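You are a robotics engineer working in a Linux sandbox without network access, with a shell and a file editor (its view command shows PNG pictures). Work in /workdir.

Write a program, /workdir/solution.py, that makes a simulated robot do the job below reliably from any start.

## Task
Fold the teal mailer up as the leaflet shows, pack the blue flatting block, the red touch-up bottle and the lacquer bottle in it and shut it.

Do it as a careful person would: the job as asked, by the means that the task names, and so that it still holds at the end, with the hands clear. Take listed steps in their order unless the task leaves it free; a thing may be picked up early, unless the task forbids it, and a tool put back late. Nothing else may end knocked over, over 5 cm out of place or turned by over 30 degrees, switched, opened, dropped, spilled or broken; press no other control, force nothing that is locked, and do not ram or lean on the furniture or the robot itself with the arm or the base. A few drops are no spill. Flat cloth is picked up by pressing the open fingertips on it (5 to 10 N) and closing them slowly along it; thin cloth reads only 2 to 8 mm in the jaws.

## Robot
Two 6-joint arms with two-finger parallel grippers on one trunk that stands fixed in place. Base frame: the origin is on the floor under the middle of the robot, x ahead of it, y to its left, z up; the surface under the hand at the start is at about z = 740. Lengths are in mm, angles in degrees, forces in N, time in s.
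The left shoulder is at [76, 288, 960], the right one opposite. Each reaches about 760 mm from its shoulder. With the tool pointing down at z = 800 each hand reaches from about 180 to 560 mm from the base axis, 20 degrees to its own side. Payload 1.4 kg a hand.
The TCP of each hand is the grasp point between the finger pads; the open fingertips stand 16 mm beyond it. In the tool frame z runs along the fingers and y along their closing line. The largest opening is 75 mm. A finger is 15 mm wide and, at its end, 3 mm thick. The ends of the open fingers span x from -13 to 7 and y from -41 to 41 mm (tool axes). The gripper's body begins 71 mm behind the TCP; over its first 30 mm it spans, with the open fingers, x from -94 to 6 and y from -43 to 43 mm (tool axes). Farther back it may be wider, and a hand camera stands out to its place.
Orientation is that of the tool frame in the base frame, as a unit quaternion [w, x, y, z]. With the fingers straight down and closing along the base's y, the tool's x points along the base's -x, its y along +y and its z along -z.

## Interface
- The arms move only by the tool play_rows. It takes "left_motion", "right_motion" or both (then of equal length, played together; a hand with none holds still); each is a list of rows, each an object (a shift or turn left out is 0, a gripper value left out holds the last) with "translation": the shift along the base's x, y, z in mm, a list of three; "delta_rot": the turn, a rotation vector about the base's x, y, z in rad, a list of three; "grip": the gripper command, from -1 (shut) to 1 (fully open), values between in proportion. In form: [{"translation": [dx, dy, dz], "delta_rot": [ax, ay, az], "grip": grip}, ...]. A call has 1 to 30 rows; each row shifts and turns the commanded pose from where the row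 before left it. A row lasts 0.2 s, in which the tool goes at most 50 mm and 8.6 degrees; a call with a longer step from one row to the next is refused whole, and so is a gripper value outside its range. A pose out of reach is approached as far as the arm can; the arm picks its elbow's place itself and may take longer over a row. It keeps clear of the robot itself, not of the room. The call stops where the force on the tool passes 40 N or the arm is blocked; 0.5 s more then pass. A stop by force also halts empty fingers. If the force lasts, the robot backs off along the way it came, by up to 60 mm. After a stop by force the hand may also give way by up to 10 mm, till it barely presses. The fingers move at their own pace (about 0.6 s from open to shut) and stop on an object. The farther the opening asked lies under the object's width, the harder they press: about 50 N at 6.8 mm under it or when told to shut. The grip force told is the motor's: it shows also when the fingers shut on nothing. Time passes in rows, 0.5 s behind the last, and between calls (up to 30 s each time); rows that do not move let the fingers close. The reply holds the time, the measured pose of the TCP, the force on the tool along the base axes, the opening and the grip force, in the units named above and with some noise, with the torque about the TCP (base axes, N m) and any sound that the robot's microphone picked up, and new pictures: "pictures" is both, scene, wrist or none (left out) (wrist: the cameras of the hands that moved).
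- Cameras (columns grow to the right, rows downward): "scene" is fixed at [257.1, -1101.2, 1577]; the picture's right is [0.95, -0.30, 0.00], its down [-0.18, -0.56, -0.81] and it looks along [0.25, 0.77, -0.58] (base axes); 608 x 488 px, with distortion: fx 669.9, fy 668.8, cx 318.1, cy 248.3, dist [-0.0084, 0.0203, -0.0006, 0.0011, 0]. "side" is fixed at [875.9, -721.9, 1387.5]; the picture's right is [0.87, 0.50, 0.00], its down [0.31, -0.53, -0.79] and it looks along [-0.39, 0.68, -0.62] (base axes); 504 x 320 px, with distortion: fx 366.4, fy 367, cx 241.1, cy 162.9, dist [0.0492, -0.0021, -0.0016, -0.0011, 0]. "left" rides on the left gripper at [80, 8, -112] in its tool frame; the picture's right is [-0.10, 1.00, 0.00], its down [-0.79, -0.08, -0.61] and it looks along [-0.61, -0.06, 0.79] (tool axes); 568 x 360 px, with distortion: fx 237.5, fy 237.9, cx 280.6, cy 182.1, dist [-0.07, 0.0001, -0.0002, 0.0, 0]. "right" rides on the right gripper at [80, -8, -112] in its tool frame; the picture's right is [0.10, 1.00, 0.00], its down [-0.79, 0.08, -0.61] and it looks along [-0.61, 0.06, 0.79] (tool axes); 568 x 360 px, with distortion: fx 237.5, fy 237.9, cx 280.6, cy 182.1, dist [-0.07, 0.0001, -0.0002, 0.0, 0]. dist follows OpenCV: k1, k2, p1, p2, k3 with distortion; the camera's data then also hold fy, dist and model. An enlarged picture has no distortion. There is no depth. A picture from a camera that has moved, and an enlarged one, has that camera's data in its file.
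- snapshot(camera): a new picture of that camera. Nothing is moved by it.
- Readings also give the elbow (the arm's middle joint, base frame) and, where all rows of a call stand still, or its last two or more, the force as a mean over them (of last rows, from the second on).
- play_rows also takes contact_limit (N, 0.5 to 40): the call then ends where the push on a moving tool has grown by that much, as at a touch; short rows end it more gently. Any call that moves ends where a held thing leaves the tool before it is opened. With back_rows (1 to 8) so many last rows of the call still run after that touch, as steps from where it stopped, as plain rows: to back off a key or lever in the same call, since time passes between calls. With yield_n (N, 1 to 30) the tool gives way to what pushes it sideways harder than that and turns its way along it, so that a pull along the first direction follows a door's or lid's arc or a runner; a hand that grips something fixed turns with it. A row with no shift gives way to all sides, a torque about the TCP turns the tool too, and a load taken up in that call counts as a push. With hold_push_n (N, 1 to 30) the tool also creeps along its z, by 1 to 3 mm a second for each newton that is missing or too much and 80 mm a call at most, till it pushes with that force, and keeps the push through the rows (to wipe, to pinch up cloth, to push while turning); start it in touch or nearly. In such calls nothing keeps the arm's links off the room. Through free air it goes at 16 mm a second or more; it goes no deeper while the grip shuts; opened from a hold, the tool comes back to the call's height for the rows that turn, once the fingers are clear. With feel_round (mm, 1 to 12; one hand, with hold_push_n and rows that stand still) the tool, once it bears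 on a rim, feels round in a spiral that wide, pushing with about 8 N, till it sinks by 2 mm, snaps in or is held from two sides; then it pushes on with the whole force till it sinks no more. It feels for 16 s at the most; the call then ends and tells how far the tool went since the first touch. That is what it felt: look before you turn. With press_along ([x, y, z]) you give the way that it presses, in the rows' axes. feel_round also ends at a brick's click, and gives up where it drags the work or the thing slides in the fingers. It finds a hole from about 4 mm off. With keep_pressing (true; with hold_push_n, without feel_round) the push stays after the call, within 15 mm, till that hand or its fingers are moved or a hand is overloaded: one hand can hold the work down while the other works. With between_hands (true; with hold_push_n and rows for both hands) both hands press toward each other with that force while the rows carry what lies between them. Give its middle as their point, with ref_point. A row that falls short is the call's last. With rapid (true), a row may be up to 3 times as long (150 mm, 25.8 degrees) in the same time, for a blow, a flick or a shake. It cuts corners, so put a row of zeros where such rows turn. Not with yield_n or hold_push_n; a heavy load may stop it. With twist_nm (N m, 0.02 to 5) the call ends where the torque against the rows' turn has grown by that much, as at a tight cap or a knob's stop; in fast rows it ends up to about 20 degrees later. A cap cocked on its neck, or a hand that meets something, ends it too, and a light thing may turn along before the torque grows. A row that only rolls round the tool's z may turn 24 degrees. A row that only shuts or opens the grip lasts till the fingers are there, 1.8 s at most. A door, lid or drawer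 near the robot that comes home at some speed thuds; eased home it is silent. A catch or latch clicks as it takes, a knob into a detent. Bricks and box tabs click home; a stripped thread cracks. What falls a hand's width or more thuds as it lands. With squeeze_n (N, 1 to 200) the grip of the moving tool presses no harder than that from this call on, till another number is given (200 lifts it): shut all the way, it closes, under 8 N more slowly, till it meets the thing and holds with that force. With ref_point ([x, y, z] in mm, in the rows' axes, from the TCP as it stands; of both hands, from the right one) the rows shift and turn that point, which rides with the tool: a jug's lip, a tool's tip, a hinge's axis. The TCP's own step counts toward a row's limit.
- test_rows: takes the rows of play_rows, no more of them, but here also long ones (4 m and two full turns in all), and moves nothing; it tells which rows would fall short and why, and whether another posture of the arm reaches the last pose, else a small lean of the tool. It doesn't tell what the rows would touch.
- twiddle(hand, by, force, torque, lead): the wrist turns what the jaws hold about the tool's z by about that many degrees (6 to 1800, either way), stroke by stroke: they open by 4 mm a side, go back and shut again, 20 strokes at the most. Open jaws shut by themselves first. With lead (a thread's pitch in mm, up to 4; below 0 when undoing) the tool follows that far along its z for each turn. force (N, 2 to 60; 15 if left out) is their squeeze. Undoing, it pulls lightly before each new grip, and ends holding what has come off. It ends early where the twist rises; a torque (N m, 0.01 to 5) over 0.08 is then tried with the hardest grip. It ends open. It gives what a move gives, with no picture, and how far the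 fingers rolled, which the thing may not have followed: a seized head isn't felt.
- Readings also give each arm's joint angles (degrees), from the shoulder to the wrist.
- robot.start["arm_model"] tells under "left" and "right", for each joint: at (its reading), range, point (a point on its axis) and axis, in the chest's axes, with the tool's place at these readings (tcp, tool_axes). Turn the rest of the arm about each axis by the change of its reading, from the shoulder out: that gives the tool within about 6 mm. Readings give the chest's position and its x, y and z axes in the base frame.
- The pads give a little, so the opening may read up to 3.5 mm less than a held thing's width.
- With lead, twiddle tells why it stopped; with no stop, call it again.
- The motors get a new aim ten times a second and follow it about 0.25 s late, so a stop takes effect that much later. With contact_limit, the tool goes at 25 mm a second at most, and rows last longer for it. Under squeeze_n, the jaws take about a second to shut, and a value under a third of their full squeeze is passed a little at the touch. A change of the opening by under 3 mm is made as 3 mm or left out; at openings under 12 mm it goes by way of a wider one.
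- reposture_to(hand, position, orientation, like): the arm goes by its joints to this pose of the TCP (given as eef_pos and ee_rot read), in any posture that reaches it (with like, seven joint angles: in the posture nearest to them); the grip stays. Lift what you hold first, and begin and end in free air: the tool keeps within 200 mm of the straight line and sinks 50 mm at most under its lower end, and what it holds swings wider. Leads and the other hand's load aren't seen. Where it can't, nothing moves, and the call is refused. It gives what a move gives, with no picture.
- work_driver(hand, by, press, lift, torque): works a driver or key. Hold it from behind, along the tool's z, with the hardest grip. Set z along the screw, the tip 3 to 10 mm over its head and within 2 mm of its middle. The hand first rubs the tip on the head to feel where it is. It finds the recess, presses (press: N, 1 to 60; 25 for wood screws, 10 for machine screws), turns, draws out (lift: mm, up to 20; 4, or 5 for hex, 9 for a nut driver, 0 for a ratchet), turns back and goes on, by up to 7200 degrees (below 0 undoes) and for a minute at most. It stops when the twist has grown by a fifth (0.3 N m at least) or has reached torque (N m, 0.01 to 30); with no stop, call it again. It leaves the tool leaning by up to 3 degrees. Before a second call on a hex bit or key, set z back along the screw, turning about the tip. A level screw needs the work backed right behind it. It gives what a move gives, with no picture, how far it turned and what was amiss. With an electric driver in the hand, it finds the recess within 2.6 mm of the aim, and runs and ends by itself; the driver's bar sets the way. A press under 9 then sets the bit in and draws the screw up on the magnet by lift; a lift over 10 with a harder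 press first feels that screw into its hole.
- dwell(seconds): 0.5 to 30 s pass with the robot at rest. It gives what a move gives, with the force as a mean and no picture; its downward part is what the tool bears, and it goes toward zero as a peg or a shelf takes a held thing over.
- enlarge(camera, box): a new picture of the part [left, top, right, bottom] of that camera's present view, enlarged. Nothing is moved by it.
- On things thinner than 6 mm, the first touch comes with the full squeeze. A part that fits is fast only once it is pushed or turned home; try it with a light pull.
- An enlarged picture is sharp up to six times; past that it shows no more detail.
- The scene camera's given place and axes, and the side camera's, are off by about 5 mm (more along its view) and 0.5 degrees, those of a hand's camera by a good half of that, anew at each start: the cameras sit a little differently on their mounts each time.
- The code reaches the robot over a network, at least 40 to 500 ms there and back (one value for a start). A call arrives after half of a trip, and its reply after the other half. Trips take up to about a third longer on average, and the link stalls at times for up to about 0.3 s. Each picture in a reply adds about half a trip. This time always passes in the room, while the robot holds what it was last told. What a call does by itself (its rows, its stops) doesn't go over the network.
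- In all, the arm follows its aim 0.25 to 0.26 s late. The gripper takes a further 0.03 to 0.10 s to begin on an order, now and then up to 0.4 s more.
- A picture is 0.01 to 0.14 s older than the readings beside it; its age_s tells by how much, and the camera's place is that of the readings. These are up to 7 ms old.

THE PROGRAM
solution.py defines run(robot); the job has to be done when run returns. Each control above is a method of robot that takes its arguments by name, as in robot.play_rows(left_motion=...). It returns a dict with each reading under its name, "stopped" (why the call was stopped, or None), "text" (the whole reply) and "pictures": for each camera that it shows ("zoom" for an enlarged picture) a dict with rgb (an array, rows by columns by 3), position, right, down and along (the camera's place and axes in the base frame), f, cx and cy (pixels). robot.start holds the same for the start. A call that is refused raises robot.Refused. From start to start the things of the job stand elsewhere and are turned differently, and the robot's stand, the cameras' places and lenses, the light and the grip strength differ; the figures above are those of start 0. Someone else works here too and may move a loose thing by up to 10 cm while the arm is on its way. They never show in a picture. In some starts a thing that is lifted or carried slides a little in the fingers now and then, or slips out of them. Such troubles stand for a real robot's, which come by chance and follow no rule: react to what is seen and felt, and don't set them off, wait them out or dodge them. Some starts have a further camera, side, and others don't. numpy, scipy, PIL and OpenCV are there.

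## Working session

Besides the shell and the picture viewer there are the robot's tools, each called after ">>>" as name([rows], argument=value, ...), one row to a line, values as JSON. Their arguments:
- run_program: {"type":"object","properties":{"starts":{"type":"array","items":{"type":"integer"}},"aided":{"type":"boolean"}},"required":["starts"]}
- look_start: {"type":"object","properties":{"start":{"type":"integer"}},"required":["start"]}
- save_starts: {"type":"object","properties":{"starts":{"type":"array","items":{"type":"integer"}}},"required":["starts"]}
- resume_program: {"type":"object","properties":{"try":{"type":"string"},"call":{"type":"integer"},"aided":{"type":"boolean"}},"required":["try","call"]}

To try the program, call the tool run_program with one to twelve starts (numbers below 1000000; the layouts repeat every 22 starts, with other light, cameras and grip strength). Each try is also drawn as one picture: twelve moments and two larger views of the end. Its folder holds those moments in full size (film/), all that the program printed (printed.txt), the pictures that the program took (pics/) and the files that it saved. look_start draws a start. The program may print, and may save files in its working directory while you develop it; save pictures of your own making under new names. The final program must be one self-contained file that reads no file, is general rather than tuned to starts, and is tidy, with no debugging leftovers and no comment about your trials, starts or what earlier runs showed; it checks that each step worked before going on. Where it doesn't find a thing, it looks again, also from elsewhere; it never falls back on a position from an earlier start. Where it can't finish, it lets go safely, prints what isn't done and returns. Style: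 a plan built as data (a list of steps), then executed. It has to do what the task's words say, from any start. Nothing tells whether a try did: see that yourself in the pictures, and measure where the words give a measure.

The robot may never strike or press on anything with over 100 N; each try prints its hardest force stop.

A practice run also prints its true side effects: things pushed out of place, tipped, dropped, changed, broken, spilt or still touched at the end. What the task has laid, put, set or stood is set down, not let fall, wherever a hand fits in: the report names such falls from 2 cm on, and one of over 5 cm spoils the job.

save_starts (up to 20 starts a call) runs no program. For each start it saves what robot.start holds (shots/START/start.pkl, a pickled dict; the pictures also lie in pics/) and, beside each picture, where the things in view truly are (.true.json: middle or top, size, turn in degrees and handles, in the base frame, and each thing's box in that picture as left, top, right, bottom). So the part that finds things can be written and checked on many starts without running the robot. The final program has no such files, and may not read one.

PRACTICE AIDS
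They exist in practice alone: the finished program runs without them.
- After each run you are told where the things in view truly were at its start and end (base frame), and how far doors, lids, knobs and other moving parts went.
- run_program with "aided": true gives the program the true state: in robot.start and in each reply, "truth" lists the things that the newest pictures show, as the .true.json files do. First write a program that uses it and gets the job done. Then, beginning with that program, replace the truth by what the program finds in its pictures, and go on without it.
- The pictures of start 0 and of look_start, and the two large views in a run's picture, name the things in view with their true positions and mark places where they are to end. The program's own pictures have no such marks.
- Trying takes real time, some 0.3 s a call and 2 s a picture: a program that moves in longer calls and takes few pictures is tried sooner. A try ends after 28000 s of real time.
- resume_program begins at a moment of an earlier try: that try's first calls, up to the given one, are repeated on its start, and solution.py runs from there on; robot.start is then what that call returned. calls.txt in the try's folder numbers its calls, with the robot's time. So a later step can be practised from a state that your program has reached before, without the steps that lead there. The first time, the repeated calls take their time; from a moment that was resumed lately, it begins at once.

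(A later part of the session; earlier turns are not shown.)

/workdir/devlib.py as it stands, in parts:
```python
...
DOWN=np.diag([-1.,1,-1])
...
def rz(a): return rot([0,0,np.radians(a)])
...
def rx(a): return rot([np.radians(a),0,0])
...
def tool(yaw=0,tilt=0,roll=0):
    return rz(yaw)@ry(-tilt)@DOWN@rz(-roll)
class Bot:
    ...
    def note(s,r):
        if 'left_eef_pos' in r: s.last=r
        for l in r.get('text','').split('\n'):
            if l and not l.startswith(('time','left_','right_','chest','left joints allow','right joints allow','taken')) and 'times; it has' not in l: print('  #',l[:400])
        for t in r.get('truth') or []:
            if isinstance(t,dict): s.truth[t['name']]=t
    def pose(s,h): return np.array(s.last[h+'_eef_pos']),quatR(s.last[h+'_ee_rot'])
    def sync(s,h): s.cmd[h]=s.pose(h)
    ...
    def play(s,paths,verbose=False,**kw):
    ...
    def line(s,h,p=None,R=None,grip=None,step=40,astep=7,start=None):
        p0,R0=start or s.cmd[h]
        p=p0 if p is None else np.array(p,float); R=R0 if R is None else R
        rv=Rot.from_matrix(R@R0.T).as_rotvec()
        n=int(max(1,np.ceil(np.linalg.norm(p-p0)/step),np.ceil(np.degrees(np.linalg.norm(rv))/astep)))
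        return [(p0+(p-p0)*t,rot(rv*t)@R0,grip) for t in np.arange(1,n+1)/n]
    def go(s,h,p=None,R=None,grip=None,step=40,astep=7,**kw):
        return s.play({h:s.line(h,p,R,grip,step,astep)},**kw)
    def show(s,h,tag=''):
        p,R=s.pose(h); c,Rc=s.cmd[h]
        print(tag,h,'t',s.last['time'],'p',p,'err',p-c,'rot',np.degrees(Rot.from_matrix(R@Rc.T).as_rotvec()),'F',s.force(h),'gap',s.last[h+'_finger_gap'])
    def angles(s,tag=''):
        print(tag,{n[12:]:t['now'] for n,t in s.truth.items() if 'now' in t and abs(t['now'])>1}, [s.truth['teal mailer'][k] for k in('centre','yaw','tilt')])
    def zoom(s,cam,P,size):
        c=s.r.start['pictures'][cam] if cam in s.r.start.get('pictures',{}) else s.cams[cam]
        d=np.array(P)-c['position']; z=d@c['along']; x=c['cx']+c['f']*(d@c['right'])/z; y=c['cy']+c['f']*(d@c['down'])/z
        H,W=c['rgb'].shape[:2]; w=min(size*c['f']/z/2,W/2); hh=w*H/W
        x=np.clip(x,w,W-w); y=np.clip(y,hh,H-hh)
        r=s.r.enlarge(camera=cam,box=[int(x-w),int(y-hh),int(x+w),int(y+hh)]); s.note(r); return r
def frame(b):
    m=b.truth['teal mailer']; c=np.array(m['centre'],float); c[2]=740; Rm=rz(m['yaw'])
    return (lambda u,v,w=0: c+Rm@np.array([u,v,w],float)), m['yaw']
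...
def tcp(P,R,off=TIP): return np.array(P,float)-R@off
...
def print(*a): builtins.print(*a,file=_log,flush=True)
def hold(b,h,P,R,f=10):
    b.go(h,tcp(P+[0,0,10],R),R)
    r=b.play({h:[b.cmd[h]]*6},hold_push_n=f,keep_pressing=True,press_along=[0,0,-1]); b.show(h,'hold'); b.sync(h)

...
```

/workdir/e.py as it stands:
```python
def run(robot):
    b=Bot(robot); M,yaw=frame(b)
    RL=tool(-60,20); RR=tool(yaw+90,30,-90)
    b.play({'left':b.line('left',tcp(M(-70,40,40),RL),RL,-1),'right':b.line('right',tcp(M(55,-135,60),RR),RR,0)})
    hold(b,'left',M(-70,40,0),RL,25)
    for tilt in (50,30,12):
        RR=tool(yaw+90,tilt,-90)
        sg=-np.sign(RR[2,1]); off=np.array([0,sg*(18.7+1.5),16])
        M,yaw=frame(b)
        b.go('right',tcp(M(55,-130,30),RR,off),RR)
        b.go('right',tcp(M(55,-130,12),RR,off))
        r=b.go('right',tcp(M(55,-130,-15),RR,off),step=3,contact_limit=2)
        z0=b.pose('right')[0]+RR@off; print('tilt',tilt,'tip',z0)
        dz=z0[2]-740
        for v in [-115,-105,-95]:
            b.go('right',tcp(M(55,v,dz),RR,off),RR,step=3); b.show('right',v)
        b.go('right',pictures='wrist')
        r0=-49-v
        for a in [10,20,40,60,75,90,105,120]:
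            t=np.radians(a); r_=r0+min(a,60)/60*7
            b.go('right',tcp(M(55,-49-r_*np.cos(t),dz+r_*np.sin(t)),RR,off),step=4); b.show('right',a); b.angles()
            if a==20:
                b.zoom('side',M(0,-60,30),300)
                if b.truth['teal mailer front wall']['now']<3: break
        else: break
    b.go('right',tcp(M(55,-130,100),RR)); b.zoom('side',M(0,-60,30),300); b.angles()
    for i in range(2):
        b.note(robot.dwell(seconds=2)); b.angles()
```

```bash
cd /workdir; for d in $(ls -d runs/* | tail -1); do echo $d; grep -v '^ {}' $d/log.txt | cut -c1-170 | sed 's/ rot \[[^]]*\]//'; done
```

```text
runs/007_start9
hold left t 5.9 p [491.6 -24.  763.4] err [ 3.5  0.6 -1.6] F [-2.8  1.8 10.7] gap 0.0
  # stopped in row 8 (right hand): the force on the tool changed by as much as was asked; the commanded pose now lies on the row's line, as far along as the tool got
tilt 50 tip [ 364.4 -200.3  734.5]
-115 right t 11.7 p [ 378.  -196.3  760.2] err [-2.8 -1.3 -0.1] F [-3.1 -1.4  2.6] gap 37.9
-105 right t 13.0 p [ 389.4 -193.3  760.6] err [-1.  -1.2  0.3] F [-1.6 -0.1  1.3] gap 38.1
-95 right t 14.4 p [ 399.4 -189.6  760.3] err [-0.5 -0.4  0. ] F [-1.1 -0.4  0.4] gap 38.1
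10 right t 16.3 p [ 401.6 -189.4  768.7] err [ 2.1 -0.1  0.2] F [ 1.7 -0.2 -0.3] gap 38.1
20 right t 17.5 p [ 402.3 -189.3  776.5] err [ 1.8 -0.3 -0.3] F [ 0.  -0.1 -0.8] gap 38.1
  # stopped in row 8 (right hand): the force on the tool changed by as much as was asked; the commanded pose now lies on the row's line, as far along as the tool got
tilt 30 tip [ 397.7 -217.1  736.7]
-115 right t 23.1 p [ 416.9 -209.2  761.2] err [-1.2 -0.5  0.5] F [0.6 0.4 0. ] gap 38.1
-105 right t 24.5 p [ 423.5 -206.5  760.5] err [-3.7 -2.1 -0.2] F [-0.8 -1.2  0.8] gap 38.1
-95 right t 25.9 p [ 432.9 -202.9  760.6] err [-3.3 -2.7 -0.1] F [-1.3 -1.3  0.2] gap 38.1
10 right t 27.8 p [ 432.3 -202.3  764.8] err [-3.5 -1.9 -4.1] F [ 0.  -1.3 -0.8] gap 38.1
20 right t 28.9 p [ 434.  -202.   773.7] err [-2.8 -2.  -3.5] F [-0.1 -0.8 -0.8] gap 38.1
  # stopped in row 7 (right hand): the force on the tool changed by as much as was asked; the commanded pose now lies on the row's line, as far along as the tool got
tilt 12 tip [ 422.7 -229.2  739.5]
-115 right t 34.7 p [ 450.6 -217.2  759.8] err [ 0.1 -2.6  0.4] F [-0.2  0.6  0.5] gap 38.1
-105 right t 36.0 p [ 450.9 -215.6  758.8] err [-8.1 -6.3 -0.6] F [-2.9 -1.   2. ] gap 38.1
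-95 right t 37.4 p [ 452.  -214.9  758.5] err [-15.5 -10.9  -0.9] F [-1.7 -2.2  1.9] gap 38.2
10 right t 39.4 p [ 453.7 -214.8  759.6] err [-13.4 -10.5  -8. ] F [-1.6 -0.4  0.5] gap 38.1
20 right t 40.5 p [ 457.9 -211.2  766.7] err [-10.1  -7.5  -9.2] F [-1.7 -1.  -0.9] gap 38.1
```

```bash
cd /workdir; python3 - <<'EOF'
s=open('e.py').read()
s=s.replace("RL=tool(-60,20)","RL=tool(yaw+90-20,0,0)")
s=s.replace("tcp(M(-70,40,40),RL),RL,-1)","tcp(M(-25,30,40),RL),RL,1)").replace("hold(b,'left',M(-70,40,0),RL,25)","hold(b,'left',M(-25,30,0),RL,20)")
s=s.replace("RL=tool(yaw+90-20,0,0)","RL=tool(yaw+90,15,0)").replace("M(-25,30,","M(-5,75,")
s=s.replace("M(55,","M(30,").replace("[-115,-105,-95]","[-115,-105,-95,-85]")
open('e.py','w').write(s)
EOF
cat devlib.py e.py > solution.py
```

```text
(no output)
```

>>> run_program(starts=[3], aided=true)

```text
start 3: the program ran to its end; ended at 61 s after 40 calls; force stops 0; side effects: kit box back is still touched; picture: runs/008_start3/film.png
truly, at the start (base frame, mm): teal mailer middle [435.0, 15.0, 741.0], turned -77.0 degrees; blue flatting block middle [364.0, -287.0, 750.0], turned -155.0 degrees; teal mailer inside top [438.0, 16.0, 743.0], turned -77.0 degrees; red touch-up bottle middle [362.0, 437.0, 760.0], turned 96.0 degrees; lacquer bottle middle [283.0, 208.0, 760.0], turned 169.0 degrees; teal mailer front wall middle [355.0, -3.0, 741.0], turned to 0.0 degrees (shut 90.0, open 0.0); teal mailer right front ear middle [380.0, -104.0, 741.0], turned to -0.0 degrees (shut 90.0, open 0.0); teal mailer left front ear middle [333.0, 99.0, 741.0], turned to -0.0 degrees (shut 90.0, open 0.0); teal mailer left inner wall middle [392.0, 200.0, 741.0], turned to -0.0 degrees (shut 90.0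, open 0.0); teal mailer left wall top middle [400.0, 166.0, 741.0], turned to -0.0 degrees (shut 90.0, open 0.0); teal mailer left outer wall middle [408.0, 131.0, 741.0], turned to -0.0 degrees (shut 90.0, open 0.0); teal mailer right outer wall middle [461.0, -100.0, 741.0], turned to -0.0 degrees (shut 90.0, open 0.0); teal mailer right wall top middle [469.0, -135.0, 741.0], turned to -0.0 degrees (shut 90.0, open 0.0); teal mailer right inner wall middle [477.0, -169.0, 741.0], turned to -0.0 degrees (shut 90.0, open 0.0); teal mailer left back ear middle [489.0, 134.0, 741.0], turned to 0.0 degrees (shut 90.0, open 0.0); teal mailer back wall middle [514.0, 33.0, 741.0], turned to -0.0 degrees (shut 90.0, open 0.0)
truly, at the end (base frame, mm): teal mailer middle [456.0, 19.0, 742.0], turned -78.0 degrees; blue flatting block middle [364.0, -287.0, 750.0], turned -155.0 degrees; teal mailer inside top [460.0, 20.0, 743.0], turned -78.0 degrees; red touch-up bottle middle [362.0, 437.0, 760.0], turned 96.0 degrees; lacquer bottle middle [283.0, 208.0, 760.0], turned 169.0 degrees; teal mailer back wall middle [536.0, 37.0, 741.0], turned to 0.0 degrees (shut 90.0, open 0.0); teal mailer lid middle [614.0, 53.0, 742.0], turned to 0.0 degrees (shut 90.0, open 0.0); teal mailer left back ear middle [513.0, 138.0, 742.0], turned to 0.1 degrees (shut 90.0, open 0.0); teal mailer right back ear middle [556.0, -65.0, 742.0], turned to 0.4 degrees (shut 90.0, open 0.0); teal mailer front wall middle [377.0, 2.0, 742.0], turned to 1.0 degrees (shut 90.0, open 0.0); teal mailer left lid wing middle [593.0, 149.0, 742.0], turned to 0.1 degrees (shut 90.0, open 0.0); teal mailer right lid wing middle [634.0, -43.0, 742.0], turned to 0.0 degrees (shut 90.0, open 0.0); teal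 mailer left outer wall middle [431.0, 135.0, 742.0], turned to 0.5 degrees (shut 90.0, open 0.0); teal mailer right outer wall middle [481.0, -97.0, 742.0], turned to 0.3 degrees (shut 90.0, open 0.0); teal mailer right front ear middle [400.0, -99.0, 742.0], turned to 0.0 degrees (shut 90.0, open 0.0); teal mailer tuck flap middle [689.0, 69.0, 742.0], turned to -0.0 degrees (shut 90.0, open 0.0)
truly, parts that move: teal mailer front wall turns from 90 (shut) to 0 (open) degrees: 0 at the start, -0.1 to 1 on the way, 1 at the end; teal mailer right front ear turns from 90 (shut) to 0 (open) degrees: -0 at the start, -0 to -0 on the way, 0 at the end; teal mailer left front ear turns from 90 (shut) to 0 (open) degrees: -0 at the start, -0 to -0 on the way, 0 at the end; teal mailer left inner wall turns from 90 (shut) to 0 (open) degrees: -0 at the start, -0 to -0 on the way, -0 at the end; teal mailer left wall top turns from 90 (shut) to 0 (open) degrees: -0 at the start, -0 to -0 on the way, -0 at the end; teal mailer left outer wall turns from 90 (shut) to 0 (open) degrees: -0 at the start, -0 to 0.5 on the way, 0.5 at the end; teal mailer right outer wall turns from 90 (shut) to 0 (open) degrees: -0 at the start, -0 to 0.4 on the way, 0.3 at the end; teal mailer right wall top turns from 90 (shut) to 0 (open) degrees: -0 at the start, -0 to -0 on the way, -0 at the end
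```

```bash
cd /workdir; for d in $(ls -d runs/* | tail -1); do echo $d; cat $d/log.txt | cut -c1-270 | sed 's/ rot \[[^]]*\]//'; done
```

```text
runs/008_start3
  # right hand out of reach, approached as far as the arm can: row 12 (row 12: joint 6 at its end (1 is at the shoulder); short by 6.0 mm and 3.0 degrees)
hold left t 6.4 p [504.7  34.  760.1] err [ 1.8 -1.8 -5.4] F [-0.9 -1.1  9.8] gap 74.9
  # stopped in row 9 (right hand): the force on the tool changed by as much as was asked; the commanded pose now lies on the row's line, as far along as the tool got
tilt 50 tip [315.3 -46.3 734.5]
-115 right t 13.8 p [328.5 -37.4 761.4] err [-1.9  2.5  1.1] F [-0.9  0.1 -0.2] gap 38.2
-105 right t 15.3 p [332.4 -36.2 761.1] err [-7.7  1.5  0.8] F [-6.4 -3.3  5.8] gap 38.2
-95 right t 17.0 p [341.  -33.2 761. ] err [-8.9  2.2  0.7] F [-6.5 -2.4  5.5] gap 38.2
-85 right t 18.6 p [350.3 -31.5 761.2] err [-9.3  1.7  0.9] F [-7.2 -3.6  7.2] gap 38.2
10 right t 21.0 p [350.  -31.6 761.8] err [-9.   1.7 -5. ] F [-1.  -0.7 -0.5] gap 38.2
 {} [[456.0, 20.0, 742.0], -78.0, 0]
20 right t 22.2 p [353.9 -32.3 768.2] err [-5.7  0.9 -5.2] F [-0.3 -1.4  0.8] gap 38.2
 {} [[456.0, 20.0, 742.0], -78.0, 0]
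  # stopped in row 7 (right hand): the force on the tool changed by as much as was asked; the commanded pose now lies on the row's line, as far along as the tool got
tilt 30 tip [335.  -34.  737.6]
-115 right t 29.2 p [347.4 -33.3 761.3] err [-11.6  -2.2  -0.3] F [-5.1 -1.9  5.8] gap 38.2
-105 right t 30.8 p [348.3 -32.6 761.2] err [-20.5  -3.6  -0.4] F [-7.5 -4.7 10.8] gap 38.2
-95 right t 32.4 p [349.4 -32.5 761.3] err [-29.2  -5.5  -0.3] F [-9.5 -4.9 12.3] gap 38.2
-85 right t 34.1 p [350.8 -31.7 760.8] err [-37.5  -6.8  -0.8] F [-12.6  -8.4  20.2] gap 38.5
10 right t 36.5 p [351.  -31.8 761.3] err [-36.8  -6.8  -6.8] F [-9.2 -5.9 13.4] gap 38.2
 {} [[456.0, 20.0, 742.0], -78.0, 0]
20 right t 37.6 p [377.5 -25.2 775.1] err [-10.8  -0.3   0.4] F [ 0.1 -0.2  0.9] gap 38.2
 {} [[456.0, 20.0, 742.0], -78.0, 0]
  # stopped in row 6 (right hand): the force on the tool changed by as much as was asked; the commanded pose now lies on the row's line, as far along as the tool got
tilt 12 tip [334.8 -36.7 740.6]
-115 right t 44.6 p [361.9 -30.2 760.3] err [-3.9 -0.4 -0.2] F [-0.9 -1.8  1.4] gap 38.2
-105 right t 46.3 p [363.2 -30.2 760.2] err [-12.4  -2.4  -0.3] F [-2.1 -1.7  1. ] gap 38.2
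-95 right t 47.9 p [364.3 -29.6 759.9] err [-21.1  -3.9  -0.6] F [-4.3 -1.9  3.5] gap 38.2
-85 right t 49.5 p [365.7 -29.3 760.1] err [-29.5  -5.7  -0.4] F [-4.5 -1.   1.4] gap 38.2
10 right t 51.9 p [365.6 -29.3 760.1] err [-29.   -5.6  -6.9] F [-4.  -0.8  0.9] gap 38.2
 {} [[456.0, 20.0, 742.0], -78.0, 0]
20 right t 53.1 p [366.3 -29.6 761.2] err [-28.8  -6.  -12.4] F [-3.  -0.9 -0.3] gap 38.2
 {} [[456.0, 19.0, 742.0], -78.0, 0]
 {} [[456.0, 19.0, 742.0], -78.0, 0]
 {} [[456.0, 19.0, 742.0], -78.0, 0]
 {} [[456.0, 19.0, 742.0], -78.0, 0]
```

```bash
cd /workdir; python3 - <<'EOF'
import cv2, numpy as np, glob
d='runs/008_start3/pics/'
r=sorted(glob.glob(d+'*right.png'))[1:]; z=sorted(glob.glob(d+'*zoom.png'))
r1=[cv2.resize(cv2.imread(f)[90:210,200:360],(440,330),interpolation=cv2.INTER_CUBIC) for f in r]
r2=[cv2.resize(cv2.imread(f),(440,280)) for f in z[:3]]
cv2.imwrite('/workdir/tmp/m.png',np.vstack([np.hstack(r1),np.hstack(r2)]))
EOF
```

```text
(no output)
```

View /workdir/tmp/m.png

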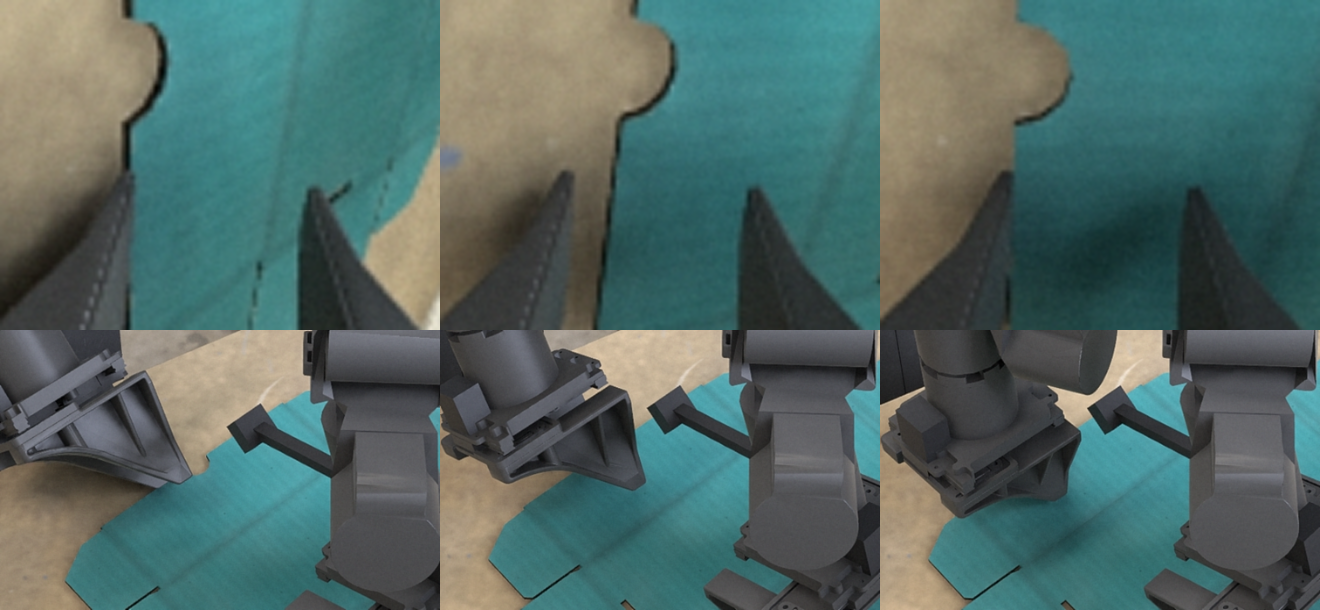

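```bash
cd /workdir; tail -7 runs/008_start3/calls.txt; cat > e.py <<'EOF'
def run(robot):
    b=Bot(robot)
    def rel(d,n=2):
        r=robot.play_rows(right_motion=[{'translation':(np.array(d)/n).tolist()}]*n); b.note(r); b.sync('right'); b.show('right',d); b.angles()
    print([t['name'] for t in robot.start['truth']])
    for i in range(4): rel([0,0,8])
    if b.truth['teal mailer front wall']['now']<3: return
    rel([-5,-1,10]); rel([0,0,10]); rel([5,1,10])
    for i in range(7): rel([12,2.8,2-i])
    b.note(robot.snapshot(camera='side'))
    rel([-40,-10,20],4); rel([-40,-10,20],4)
    for i in range(2):
        b.note(robot.dwell(seconds=3)); b.angles()
EOF
cat devlib.py e.py > solution.py
```

```text
34 51.9 s play_rows
35 53.1 s play_rows
36 53.4 s enlarge
37 55.0 s play_rows
38 55.3 s enlarge
39 58.3 s dwell
40 61.1 s dwell
```

>>> resume_program(try="008_start3", call=36, aided=true)

```text
start 3: the program ran to its end; ended at 82 s after 19 calls; force stops 0; side effects: kit box back is still touched; picture: runs/009_start3/film.png
truly, at the start (base frame, mm): teal mailer middle [435.0, 15.0, 741.0], turned -77.0 degrees; blue flatting block middle [364.0, -287.0, 750.0], turned -155.0 degrees; teal mailer inside top [438.0, 16.0, 743.0], turned -77.0 degrees; red touch-up bottle middle [362.0, 437.0, 760.0], turned 96.0 degrees; lacquer bottle middle [283.0, 208.0, 760.0], turned 169.0 degrees; teal mailer front wall middle [355.0, -3.0, 741.0], turned to 0.0 degrees (shut 90.0, open 0.0); teal mailer right front ear middle [380.0, -104.0, 741.0], turned to -0.0 degrees (shut 90.0, open 0.0); teal mailer left front ear middle [333.0, 99.0, 741.0], turned to -0.0 degrees (shut 90.0, open 0.0); teal mailer left inner wall middle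 [392.0, 200.0, 741.0], turned to -0.0 degrees (shut 90.0, open 0.0); teal mailer left wall top middle [400.0, 166.0, 741.0], turned to -0.0 degrees (shut 90.0, open 0.0); teal mailer left outer wall middle [408.0, 131.0, 741.0], turned to -0.0 degrees (shut 90.0, open 0.0); teal mailer right outer wall middle [461.0, -100.0, 741.0], turned to -0.0 degrees (shut 90.0, open 0.0); teal mailer right wall top middle [469.0, -135.0, 741.0], turned to -0.0 degrees (shut 90.0, open 0.0); teal mailer right inner wall middle [477.0, -169.0, 741.0], turned to -0.0 degrees (shut 90.0, open 0.0); teal mailer left back ear middle [489.0, 134.0, 741.0], turned to 0.0 degrees (shut 90.0, open 0.0); teal mailer back wall middle [514.0, 33.0, 741.0], turned to -0.0 degrees (shut 90.0, open 0.0)
truly, at the end (base frame, mm): teal mailer middle [457.0, 19.0, 742.0], turned -78.0 degrees; blue flatting block middle [364.0, -287.0, 750.0], turned -155.0 degrees; teal mailer inside top [461.0, 20.0, 743.0], turned -78.0 degrees; red touch-up bottle middle [362.0, 437.0, 760.0], turned 96.0 degrees; lacquer bottle middle [283.0, 208.0, 760.0], turned 169.0 degrees; teal mailer back wall middle [537.0, 37.0, 741.0], turned to 0.0 degrees (shut 90.0, open 0.0); teal mailer lid middle [615.0, 54.0, 742.0], turned to 0.1 degrees (shut 90.0, open 0.0); teal mailer left back ear middle [513.0, 138.0, 742.0], turned to 0.1 degrees (shut 90.0, open 0.0); teal mailer right back ear middle [557.0, -65.0, 742.0], turned to 0.5 degrees (shut 90.0, open 0.0); teal mailer left lid wing middle [593.0, 150.0, 742.0], turned to 0.1 degrees (shut 90.0, open 0.0); teal mailer right lid wing middle [635.0, -42.0, 742.0], turned to 0.0 degrees (shut 90.0, open 0.0); teal mailer front wall middle [378.0, 2.0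, 742.0], turned to 0.4 degrees (shut 90.0, open 0.0); teal mailer left outer wall middle [432.0, 135.0, 742.0], turned to 0.2 degrees (shut 90.0, open 0.0); teal mailer right outer wall middle [482.0, -97.0, 742.0], turned to 0.3 degrees (shut 90.0, open 0.0); teal mailer right front ear middle [401.0, -100.0, 742.0], turned to 0.0 degrees (shut 90.0, open 0.0); teal mailer tuck flap middle [689.0, 70.0, 742.0], turned to -0.0 degrees (shut 90.0, open 0.0)
truly, parts that move: teal mailer front wall turns from 90 (shut) to 0 (open) degrees: 0 at the start, -0.1 to 3.8 on the way, 0.4 at the end; teal mailer right front ear turns from 90 (shut) to 0 (open) degrees: -0 at the start, -0 to -0 on the way, 0 at the end; teal mailer left front ear turns from 90 (shut) to 0 (open) degrees: -0 at the start, -0 to -0 on the way, 0 at the end; teal mailer left inner wall turns from 90 (shut) to 0 (open) degrees: -0 at the start, -0 to -0 on the way, -0 at the end; teal mailer left wall top turns from 90 (shut) to 0 (open) degrees: -0 at the start, -0 to -0 on the way, -0 at the end; teal mailer left outer wall turns from 90 (shut) to 0 (open) degrees: -0 at the start, -0 to 1.2 on the way, 0.2 at the end; teal mailer right outer wall turns from 90 (shut) to 0 (open) degrees: -0 at the start, -0 to 0.5 on the way, 0.3 at the end; teal mailer right wall top turns from 90 (shut) to 0 (open) degrees: -0 at the start, -0 to -0 on the way, -0 at the end
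```

```bash
cd /workdir; for d in $(ls -d runs/* | tail -1); do echo $d; cat $d/log.txt | cut -c1-200 | sed 's/ err .*F / F /'; done
```

```text
runs/009_start3
['teal mailer', 'blue flatting block', 'teal mailer inside', 'red touch-up bottle', 'lacquer bottle', 'teal mailer back wall', 'teal mailer front wall', 'teal mailer right front ear', 'teal mailer lid
[0, 0, 8] right t 54.8 p [366.7 -29.9 767.7] F [-3.3 -0.2 -0.3] gap 38.2
 {'back wall': 2.3} [[456.0, 19.0, 743.0], -78.0, 2]
[0, 0, 8] right t 56.0 p [367.4 -30.2 775.7] F [-1.9 -0.5 -1.6] gap 38.2
 {'back wall': 4.7, 'front wall': 1.6} [[457.0, 19.0, 746.0], -78.0, 5]
[0, 0, 8] right t 57.2 p [368.3 -30.2 783.2] F [-2.5 -0.9 -1.2] gap 38.2
 {'back wall': 7.0, 'front wall': 2.6} [[457.0, 19.0, 747.0], -78.0, 7]
[0, 0, 8] right t 58.4 p [370.3 -30.1 792.5] F [-2.4 -0.8 -1.2] gap 38.2
 {'back wall': 9.7, 'front wall': 3.8, 'left outer wall': 1.2} [[458.0, 19.0, 750.0], -78.0, 10]
[-5, -1, 10] right t 59.6 p [381.6 -26.1 810.4] F [ 1.3  1.1 -0.2] gap 38.2
 {} [[457.0, 19.0, 742.0], -78.0, 0]
[0, 0, 10] right t 60.8 p [385.6 -23.3 821.6] F [ 0.  -0.4 -0.3] gap 38.2
 {} [[457.0, 19.0, 742.0], -78.0, 0]
[5, 1, 10] right t 62.0 p [390.5 -22.2 831.1] F [-1.5 -1.3  0.3] gap 38.2
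 {} [[457.0, 19.0, 742.0], -78.0, 0]
[12, 2.8, 2] right t 63.2 p [405.9 -18.8 838.4] F [-0.6 -0.8  0.1] gap 38.2
 {} [[457.0, 19.0, 742.0], -78.0, 0]
[12, 2.8, 1] right t 64.4 p [418.2 -16.1 840.4] F [-1.5 -1.2  0.2] gap 38.2
 {} [[457.0, 19.0, 742.0], -78.0, 0]
  # the right forearm leant on something, up to 7 N
[12, 2.8, 0] right t 65.7 p [419.5 -15.8 841.6] F [-1.5 -1.8 -0.4] gap 38.2
 {} [[457.0, 19.0, 742.0], -78.0, 0]
  # the right forearm leant on something, up to 11 N
[12, 2.8, -1] right t 66.9 p [422.9 -13.8 842.5] F [-3.1 -1.8  0.3] gap 38.2
 {} [[457.0, 19.0, 742.0], -78.0, 0]
  # the right forearm leant on something, up to 16 N
[12, 2.8, -2] right t 68.1 p [426.3 -11.3 843.2] F [-4.  -1.3  0.4] gap 38.2
 {} [[457.0, 19.0, 742.0], -78.0, 0]
  # right hand out of reach, approached as far as the arm can: row 1 (row 1: the arm would meet the other arm; short by 4.0 mm and 0.0 degrees)
  # the right forearm leant on something, up to 17 N
[12, 2.8, -3] right t 69.1 p [427.3 -10.5 843.4] F [-4.  -1.5  0.1] gap 38.2
 {} [[457.0, 19.0, 742.0], -78.0, 0]
  # right hand out of reach, approached as far as the arm can: row 1 (row 1: the arm would meet the other arm; short by 7.0 mm and 0.0 degrees)
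  # the right forearm leant on something, up to 15 N
[12, 2.8, -4] right t 70.1 p [427.3 -10.4 843.6] F [-2.6 -2.2  0.8] gap 38.2
 {} [[457.0, 19.0, 742.0], -78.0, 0]
  # the right forearm leant on something, up to 14 N
[-40, -10, 20] right t 72.2 p [414.8 -21.2 853.8] F [0.4 0.  0.1] gap 38.2
 {} [[457.0, 19.0, 742.0], -78.0, 0]
[-40, -10, 20] right t 73.8 p [378.  -31.8 874.7] F [1.5 1.6 0.6] gap 38.2
 {} [[457.0, 19.0, 742.0], -78.0, 0]
 {} [[457.0, 19.0, 742.0], -78.0, 0]
 {} [[457.0, 19.0, 742.0], -78.0, 0]
```

```bash
cd /workdir
cat >> devlib.py <<'EOF'
def ang(b,n): return b.truth['teal mailer '+n]['now']
EOF
cat > e.py <<'EOF'
def run(robot):
    b=Bot(robot); M,yaw=frame(b)
    RL=rz(yaw+90)@rx(-25)@tool(0,0,-90)
    RL=tool(yaw+90-75,20,0)
    RR=rz(yaw+90)@rx(12)@DOWN
    b.play({'left':b.line('left',tcp(M(-50,0,40),RL),RL,0.6),'right':b.line('right',tcp(M(240,25,60),RR),RR,0)})
    hold(b,'left',M(-50,0,0),RL,20)
    sg=-np.sign(RR[2,1]); off=np.array([0,sg*(18.7+1.5),16])
    M,yaw=frame(b)
    def to(u,w,**k): return b.go('right',tcp(M(u,25,w),RR,off),RR,**k)
    to(235,30); to(235,12); to(235,-15,step=3,contact_limit=2)
    dz=(b.pose('right')[0]+RR@off)[2]-740
    for u in [222,212,202]:
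        to(u,dz,step=3); b.show('right',u)
    b.note(robot.snapshot(camera='side'))
    for u,w in [(202,15),(200,30),(195,45),(188,60),(178,75),(165,90),(150,100),(135,105),(120,108),(105,108),(90,105),(75,100),(60,92),(45,82),(30,70)]:
        to(u,w+dz,step=5); b.show('right',(u,w)); b.angles()
        if w in (60,108): b.note(robot.snapshot(camera='side'))
        if w==45 and ang(b,'right outer wall')<2: return
    for u,w in [(60,100),(90,130),(130,150),(200,160)]:
        to(u,w,step=10); b.show('right',(u,w)); b.angles()
    b.note(robot.snapshot(camera='side'))
    for i in range(3):
        b.note(robot.dwell(seconds=3)); b.angles()
EOF
cat devlib.py e.py > solution.py
```

```text
(no output)
```

>>> run_program(starts=[3], aided=true)

```text
start 3: the program ran to its end; ended at 20 s after 13 calls; force stops 0; side effects: kit box is still touched; picture: runs/010_start3/film.png
truly, at the start (base frame, mm): teal mailer middle [435.0, 15.0, 741.0], turned -77.0 degrees; blue flatting block middle [364.0, -287.0, 750.0], turned -155.0 degrees; teal mailer inside top [438.0, 16.0, 743.0], turned -77.0 degrees; red touch-up bottle middle [362.0, 437.0, 760.0], turned 96.0 degrees; lacquer bottle middle [283.0, 208.0, 760.0], turned 169.0 degrees; teal mailer front wall middle [355.0, -3.0, 741.0], turned to 0.0 degrees (shut 90.0, open 0.0); teal mailer right front ear middle [380.0, -104.0, 741.0], turned to -0.0 degrees (shut 90.0, open 0.0); teal mailer left front ear middle [333.0, 99.0, 741.0], turned to -0.0 degrees (shut 90.0, open 0.0); teal mailer left inner wall middle [392.0, 200.0, 741.0], turned to -0.0 degrees (shut 90.0, open 0.0); teal mailer left wall top middle [400.0, 166.0, 741.0], turned to -0.0 degrees (shut 90.0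, open 0.0); teal mailer left outer wall middle [408.0, 131.0, 741.0], turned to -0.0 degrees (shut 90.0, open 0.0); teal mailer right outer wall middle [461.0, -100.0, 741.0], turned to -0.0 degrees (shut 90.0, open 0.0); teal mailer right wall top middle [469.0, -135.0, 741.0], turned to -0.0 degrees (shut 90.0, open 0.0); teal mailer right inner wall middle [477.0, -169.0, 741.0], turned to -0.0 degrees (shut 90.0, open 0.0); teal mailer left back ear middle [489.0, 134.0, 741.0], turned to 0.0 degrees (shut 90.0, open 0.0); teal mailer back wall middle [514.0, 33.0, 741.0], turned to -0.0 degrees (shut 90.0, open 0.0)
truly, at the end (base frame, mm): teal mailer middle [435.0, 15.0, 741.0], turned -77.0 degrees; blue flatting block middle [364.0, -287.0, 750.0], turned -155.0 degrees; teal mailer inside top [439.0, 16.0, 743.0], turned -77.0 degrees; red touch-up bottle middle [362.0, 437.0, 760.0], turned 96.0 degrees; lacquer bottle middle [283.0, 208.0, 760.0], turned 169.0 degrees; teal mailer left outer wall middle [409.0, 130.0, 741.0], turned to 0.0 degrees (shut 90.0, open 0.0); teal mailer right inner wall middle [477.0, -170.0, 742.0], turned to -0.0 degrees (shut 90.0, open 0.0); teal mailer right wall top middle [469.0, -136.0, 742.0], turned to -0.0 degrees (shut 90.0, open 0.0); teal mailer left front ear middle [334.0, 98.0, 742.0], turned to 0.0 degrees (shut 90.0, open 0.0); teal mailer right outer wall middle [461.0, -101.0, 742.0], turned to 0.0 degrees (shut 90.0, open 0.0); teal mailer left back ear middle [490.0, 134.0, 741.0], turned to 0.0 degrees (shut 90.0, open 0.0); teal mailer left wall top middle [401.0, 165.0, 742.0], turned to -0.0 degrees (shut 90.0, open 0.0); teal mailer front wall middle [356.0, -3.0, 742.0], turned to 0.0 degrees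 (shut 90.0, open 0.0); teal mailer back wall middle [515.0, 33.0, 741.0], turned to 0.0 degrees (shut 90.0, open 0.0); teal mailer right back ear middle [536.0, -69.0, 742.0], turned to -0.0 degrees (shut 90.0, open 0.0); teal mailer left inner wall middle [393.0, 199.0, 742.0], turned to -0.0 degrees (shut 90.0, open 0.0)
truly, parts that move: teal mailer front wall turns from 90 (shut) to 0 (open) degrees: 0 at the start, 0 to 0 on the way, 0 at the end; teal mailer right front ear turns from 90 (shut) to 0 (open) degrees: -0 at the start, -0 to -0 on the way, -0 at the end; teal mailer left front ear turns from 90 (shut) to 0 (open) degrees: -0 at the start, -0 to -0 on the way, 0 at the end; teal mailer left inner wall turns from 90 (shut) to 0 (open) degrees: -0 at the start, -0 to -0 on the way, -0 at the end; teal mailer left wall top turns from 90 (shut) to 0 (open) degrees: -0 at the start, -0 to -0 on the way, -0 at the end; teal mailer left outer wall turns from 90 (shut) to 0 (open) degrees: -0 at the start, -0 to -0 on the way, 0 at the end; teal mailer right outer wall turns from 90 (shut) to 0 (open) degrees: -0 at the start, -0 to -0 on the way, 0 at the end; teal mailer right wall top turns from 90 (shut) to 0 (open) degrees: -0 at the start, -0 to -0 on the way, -0 at the end
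```

```bash
cd /workdir; for d in $(ls -d runs/* | tail -1); do echo $d; cat $d/log.txt | cut -c1-200 | sed 's/ p .* err / err /; s/ rot .*F / F /;s/gap.*//'; done
```

```text
runs/010_start3
hold left t 5.8 err [ 1.6 -0.7 -6.6] F [-2.6  4.5 14.3] 
  # stopped in row 2 (right hand): the force on the tool changed by as much as was asked; the commanded pose now lies on the row's line, as far along as the tool got
222 right t 11.3 err [0.7 2.5 1.5] F [-1.2  0.6  1.1] 
212 right t 12.9 err [1.4 2.9 1.9] F [ 1.7  0.1 -0.1] 
202 right t 14.5 err [1.5 2.  1.3] F [-0.7 -0.2  0.3] 
(202, 15) right t 16.5 err [ 1.   2.1 -4.6] F [-3.  -1.4  0.2] 
 {} [[435.0, 15.0, 741.0], -77.0, 0]
(200, 30) right t 18.1 err [ 0.1  3.2 -4.7] F [1.8 0.1 0. ] 
 {} [[435.0, 15.0, 741.0], -77.0, 0]
(195, 45) right t 19.8 err [-0.1  2.3 -4. ] F [-1.1 -1.7 -0.5] 
 {} [[435.0, 15.0, 741.0], -77.0, 0]
```

```bash
cd /workdir; python3 - <<'EOF'
s=open('e.py').read()
s=s.replace("to(235,-15,step=3,contact_limit=2)","to(235,-12,step=4); b.show('right')")
s=s.replace("    for u in [222,212,202]:","    to(235,dz); b.show('right'); print(dz)\n    for u in [222,212,202]:")
open('e.py','w').write(s)
EOF
cat devlib.py e.py > solution.py
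```

```text
(no output)
```

>>> run_program(starts=[3], aided=true)

```text
start 3: the program ran to its end; ended at 60 s after 37 calls; force stops 0; side effects: kit box is still touched; picture: runs/011_start3/film.png
truly, at the start (base frame, mm): teal mailer middle [435.0, 15.0, 741.0], turned -77.0 degrees; blue flatting block middle [364.0, -287.0, 750.0], turned -155.0 degrees; teal mailer inside top [438.0, 16.0, 743.0], turned -77.0 degrees; red touch-up bottle middle [362.0, 437.0, 760.0], turned 96.0 degrees; lacquer bottle middle [283.0, 208.0, 760.0], turned 169.0 degrees; teal mailer front wall middle [355.0, -3.0, 741.0], turned to 0.0 degrees (shut 90.0, open 0.0); teal mailer right front ear middle [380.0, -104.0, 741.0], turned to -0.0 degrees (shut 90.0, open 0.0); teal mailer left front ear middle [333.0, 99.0, 741.0], turned to -0.0 degrees (shut 90.0, open 0.0); teal mailer left inner wall middle [392.0, 200.0, 741.0], turned to -0.0 degrees (shut 90.0, open 0.0); teal mailer left wall top middle [400.0, 166.0, 741.0], turned to -0.0 degrees (shut 90.0, open 0.0); teal mailer left outer wall middle [408.0, 131.0, 741.0], turned to -0.0 degrees (shut 90.0, open 0.0); teal mailer right outer wall middle [461.0, -100.0, 741.0], turned to -0.0 degrees (shut 90.0, open 0.0); teal mailer right wall top middle [469.0, -135.0, 741.0], turned to -0.0 degrees (shut 90.0, open 0.0); teal mailer right inner wall middle [477.0, -169.0, 741.0], turned to -0.0 degrees (shut 90.0, open 0.0); teal mailer left back ear middle [489.0, 134.0, 741.0], turned to 0.0 degrees (shut 90.0, open 0.0); teal mailer back wall middle [514.0, 33.0, 741.0], turned to -0.0 degrees (shut 90.0, open 0.0)
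truly, at the end (base frame, mm): teal mailer middle [436.0, 14.0, 741.0], turned -77.0 degrees; blue flatting block middle [364.0, -287.0, 750.0], turned -155.0 degrees; teal mailer inside top [440.0, 15.0, 743.0], turned -77.0 degrees; red touch-up bottle middle [362.0, 437.0, 760.0], turned 96.0 degrees; lacquer bottle middle [283.0, 208.0, 760.0], turned 169.0 degrees; teal mailer left outer wall middle [410.0, 129.0, 742.0], turned to 0.1 degrees (shut 90.0, open 0.0); teal mailer left front ear middle [335.0, 97.0, 742.0], turned to 0.0 degrees (shut 90.0, open 0.0); teal mailer left back ear middle [491.0, 133.0, 742.0], turned to 0.0 degrees (shut 90.0, open 0.0); teal mailer left wall top middle [402.0, 164.0, 742.0], turned to -0.0 degrees (shut 90.0, open 0.0); teal mailer front wall middle [357.0, -4.0, 742.0], turned to 0.0 degrees (shut 90.0, open 0.0); teal mailer back wall middle [516.0, 32.0, 741.0], turned to 0.0 degrees (shut 90.0, open 0.0); teal mailer left inner wall middle [394.0, 198.0, 742.0], turned to -0.0 degrees (shut 90.0, open 0.0); teal mailer right inner wall middle [478.0, -171.0, 742.0], turned to -0.7 degrees (shut 90.0, open 0.0); teal mailer right wall top middle [471.0, -137.0, 742.0], turned to -0.7 degrees (shut 90.0, open 0.0); teal mailer left lid wing middle [571.0, 145.0, 741.0], turned to 0.0 degrees (shut 90.0, open 0.0); teal mailer right outer wall middle [463.0, -102.0, 742.0], turned to 0.7 degrees (shut 90.0, open 0.0)
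truly, parts that move: teal mailer front wall turns from 90 (shut) to 0 (open) degrees: 0 at the start, 0 to 0 on the way, 0 at the end; teal mailer right front ear turns from 90 (shut) to 0 (open) degrees: -0 at the start, -0 to -0 on the way, 0 at the end; teal mailer left front ear turns from 90 (shut) to 0 (open) degrees: -0 at the start, -0 to -0 on the way, 0 at the end; teal mailer left inner wall turns from 90 (shut) to 0 (open) degrees: -0 at the start, -0 to -0 on the way, -0 at the end; teal mailer left wall top turns from 90 (shut) to 0 (open) degrees: -0 at the start, -0 to -0 on the way, -0 at the end; teal mailer left outer wall turns from 90 (shut) to 0 (open) degrees: -0 at the start, -0 to 0.1 on the way, 0.1 at the end; teal mailer right outer wall turns from 90 (shut) to 0 (open) degrees: -0 at the start, -0 to 9 on the way, 0.7 at the end; teal mailer right wall top turns from 90 (shut) to 0 (open) degrees: -0 at the start, -0.8 to 8.2 on the way, -0.7 at the end
```

```bash
cd /workdir; for d in $(ls -d runs/* | tail -1); do echo $d; cat $d/log.txt | cut -c1-250 | sed 's/ p .* err / err /; s/ rot .*F / F /;s/gap.*//; s/right //g'; done
```

```text
runs/011_start3
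hold left t 5.8 err [ 1.6 -0.7 -6.6] F [-2.6  4.5 14.3] 
 t 10.0 err [-0.  -3.6 12. ] F [-1.3 -0.8  3.3] 
 t 11.0 err [-0.3 -3.9  1.2] F [ 0.6  0.5 -0.9] 
0.049822233740314914
222 t 12.8 err [ 0.9 -8.3  0.1] F [-3.  -0.6  0.6] 
212 t 14.4 err [ 1.3 -8.   0.6] F [ 1.4 -1.  -0.3] 
202 t 16.0 err [  3.3 -16.6   0.4] F [ 0.9 -3.7  0. ] 
(202, 15) t 17.9 err [  3.3 -16.4  -7.5] F [ 4.  -1.8 -0.8] 
 {'outer wall': 2.1} [[435.0, 15.0, 741.0], -77.0, 0]
(200, 30) t 19.5 err [  2.6 -16.8  -7. ] F [ 0.1 -1.7 -0.3] 
 {'outer wall': 5.5, 'wall top': 4.3, 'inner wall': 3.9} [[435.0, 15.0, 741.0], -77.0, 0]
(195, 45) t 21.1 err [  2.9 -17.2  -5.4] F [-0.1 -2.2 -0.7] 
 {'outer wall': 9.0, 'wall top': 8.2, 'inner wall': 7.6} [[435.0, 15.0, 741.0], -77.0, 0]
(188, 60) t 22.8 err [  2.  -14.4  -3.9] F [-3.3 -1.3 -0.6] 
 {} [[435.0, 15.0, 741.0], -77.0, 0]
(178, 75) t 24.8 err [ 1.9 -3.8 -2.6] F [-1.2  0.3 -0.4] 
 {} [[435.0, 15.0, 741.0], -77.0, 0]
(165, 90) t 26.6 err [ 2.8 -4.4 -0.9] F [3.2 1.7 0.9] 
 {} [[435.0, 15.0, 741.0], -77.0, 0]
(150, 100) t 28.2 err [ 2.3 -4.1  0.6] F [-0.8  0.3 -0.3] 
 {} [[435.0, 15.0, 741.0], -77.0, 0]
(135, 105) t 29.9 err [ 1.5 -3.2  2. ] F [2.4 0.7 1.1] 
 {} [[435.0, 15.0, 741.0], -77.0, 0]
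(120, 108) t 31.5 err [ 1.6 -1.9  3.8] F [-1.7 -1.1 -0.7] 
 {} [[435.0, 15.0, 741.0], -77.0, 0]
(105, 108) t 33.3 err [ 1.7 -3.3  2.7] F [-0.9 -0.8  0.7] 
 {} [[435.0, 15.0, 741.0], -77.0, 0]
(90, 105) t 35.4 err [ 3.1 -2.1  3.6] F [-1.   0.8 -0.5] 
 {} [[435.0, 15.0, 741.0], -77.0, 0]
(75, 100) t 37.0 err [ 4.4 -0.6 -0.2] F [ 0.4 -0.4  0.9] 
 {} [[435.0, 14.0, 741.0], -77.0, 0]
  # hand out of reach, approached as far as the arm can: row 4 (row 4: the arm would meet the other arm; short by 5.0 mm and 0.0 degrees)
(60, 92) t 38.6 err [ 2.3 -4.8  3.8] F [-1.  -0.7  0.4] 
 {} [[436.0, 14.0, 741.0], -77.0, 0]
  # hand out of reach, approached as far as the arm can: row 1 (row 1: the arm would meet the other arm; short by 3.0 mm and 0.0 degrees)
(45, 82) t 39.6 err [  5.7 -19.3  14. ] F [-1.3 -1.2  0.4] 
 {} [[436.0, 14.0, 741.0], -77.0, 0]
  # hand out of reach, approached as far as the arm can: row 1 (row 1: the arm would meet the other arm; short by 5.0 mm and 0.0 degrees)
(30, 70) t 40.7 err [  9.1 -33.9  26. ] F [-0.3 -0.5  0.3] 
 {} [[436.0, 14.0, 741.0], -77.0, 0]
(60, 100) t 42.5 err [  3.7 -31.   23.9] F [ 1.7  1.  -0.7] 
 {} [[436.0, 14.0, 741.0], -77.0, 0]
  # hand out of reach, approached as far as the arm can: row 1 (row 1: joint 4 at its end (1 is at the shoulder); short by 8.0 mm and 0.0 degrees)
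(90, 130) t 43.5 err [-2.2 -2.4 -7.1] F [ 0.5  0.  -0.2] 
 {} [[436.0, 14.0, 741.0], -77.0, 0]
  # hand out of reach, approached as far as the arm can: row 5 (row 5: joint 4 at its end (1 is at the shoulder); short by 9.0 mm and 0.0 degrees)
(130, 150) t 45.4 err [ -6.    3.7 -13.5] F [-2.  -0.8 -0.6] 
 {} [[436.0, 14.0, 741.0], -77.0, 0]
(200, 160) t 47.8 err [ -6.9   2.9 -13.2] F [4.  1.7 0.4] 
 {} [[436.0, 14.0, 741.0], -77.0, 0]
 {} [[436.0, 14.0, 741.0], -77.0, 0]
 {} [[436.0, 14.0, 741.0], -77.0, 0]
 {} [[436.0, 14.0, 741.0], -77.0, 0]
```

```bash
cd /workdir
cat > vis.py <<'EOF'
import numpy as np, cv2
def project(c,P):
    d=np.asarray(P,float)-c['position']; z=d@c['along']; zs=np.maximum(z,1e-3)
    x=(d@c['right'])/zs; y=(d@c['down'])/zs
    k=c.get('dist'); r2=x*x+y*y; ok=(z>10)&(r2<3.2)
    if k is not None:
        f=1+k[0]*r2+k[1]*r2*r2+k[4]*r2**3
        x,y=x*f+2*k[2]*x*y+k[3]*(r2+2*x*x), y*f+k[2]*(r2+2*y*y)+2*k[3]*x*y
    return np.stack([np.where(ok,c['cx']+c['f']*x,-1e4),np.where(ok,c['cy']+c.get('fy',c['f'])*y,-1e4)],-1)
def ortho(c,z=741,x0=100,x1=1000,y0=-700,y1=700,s=2.0):
    X,Y=np.meshgrid(np.arange(x1,x0,-s),np.arange(y1,y0,-s),indexing='ij')
    uv=project(c,np.stack([X,Y,np.full_like(X,z)],-1)).astype(np.float32)
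    return cv2.remap(c['rgb'],uv[...,0],uv[...,1],cv2.INTER_LINEAR)
EOF
python3 - <<'EOF'
import pickle, numpy as np, cv2
from vis import *
ims=[]
for s in range(20):
    st=pickle.load(open(f'shots/{s}/start.pkl','rb'))
    o=ortho(st['pictures']['scene'],s=4.0)[...,::-1].copy()
    for x in range(200,1000,100): cv2.line(o,(0,(1000-x)//4),(350,(1000-x)//4),(0,255,255) if x==300 else (255,255,255),1) if x in(300,600) else None
    cv2.line(o,(175,0),(175,225),(255,255,255),1)
    cv2.putText(o,str(s),(5,25),0,0.8,(0,255,255),2); ims.append(o)
cv2.imwrite('tmp/m.png',np.vstack([np.hstack(ims[i*5:i*5+5]) for i in range(4)]))
EOF
```

```text
(no output)
```

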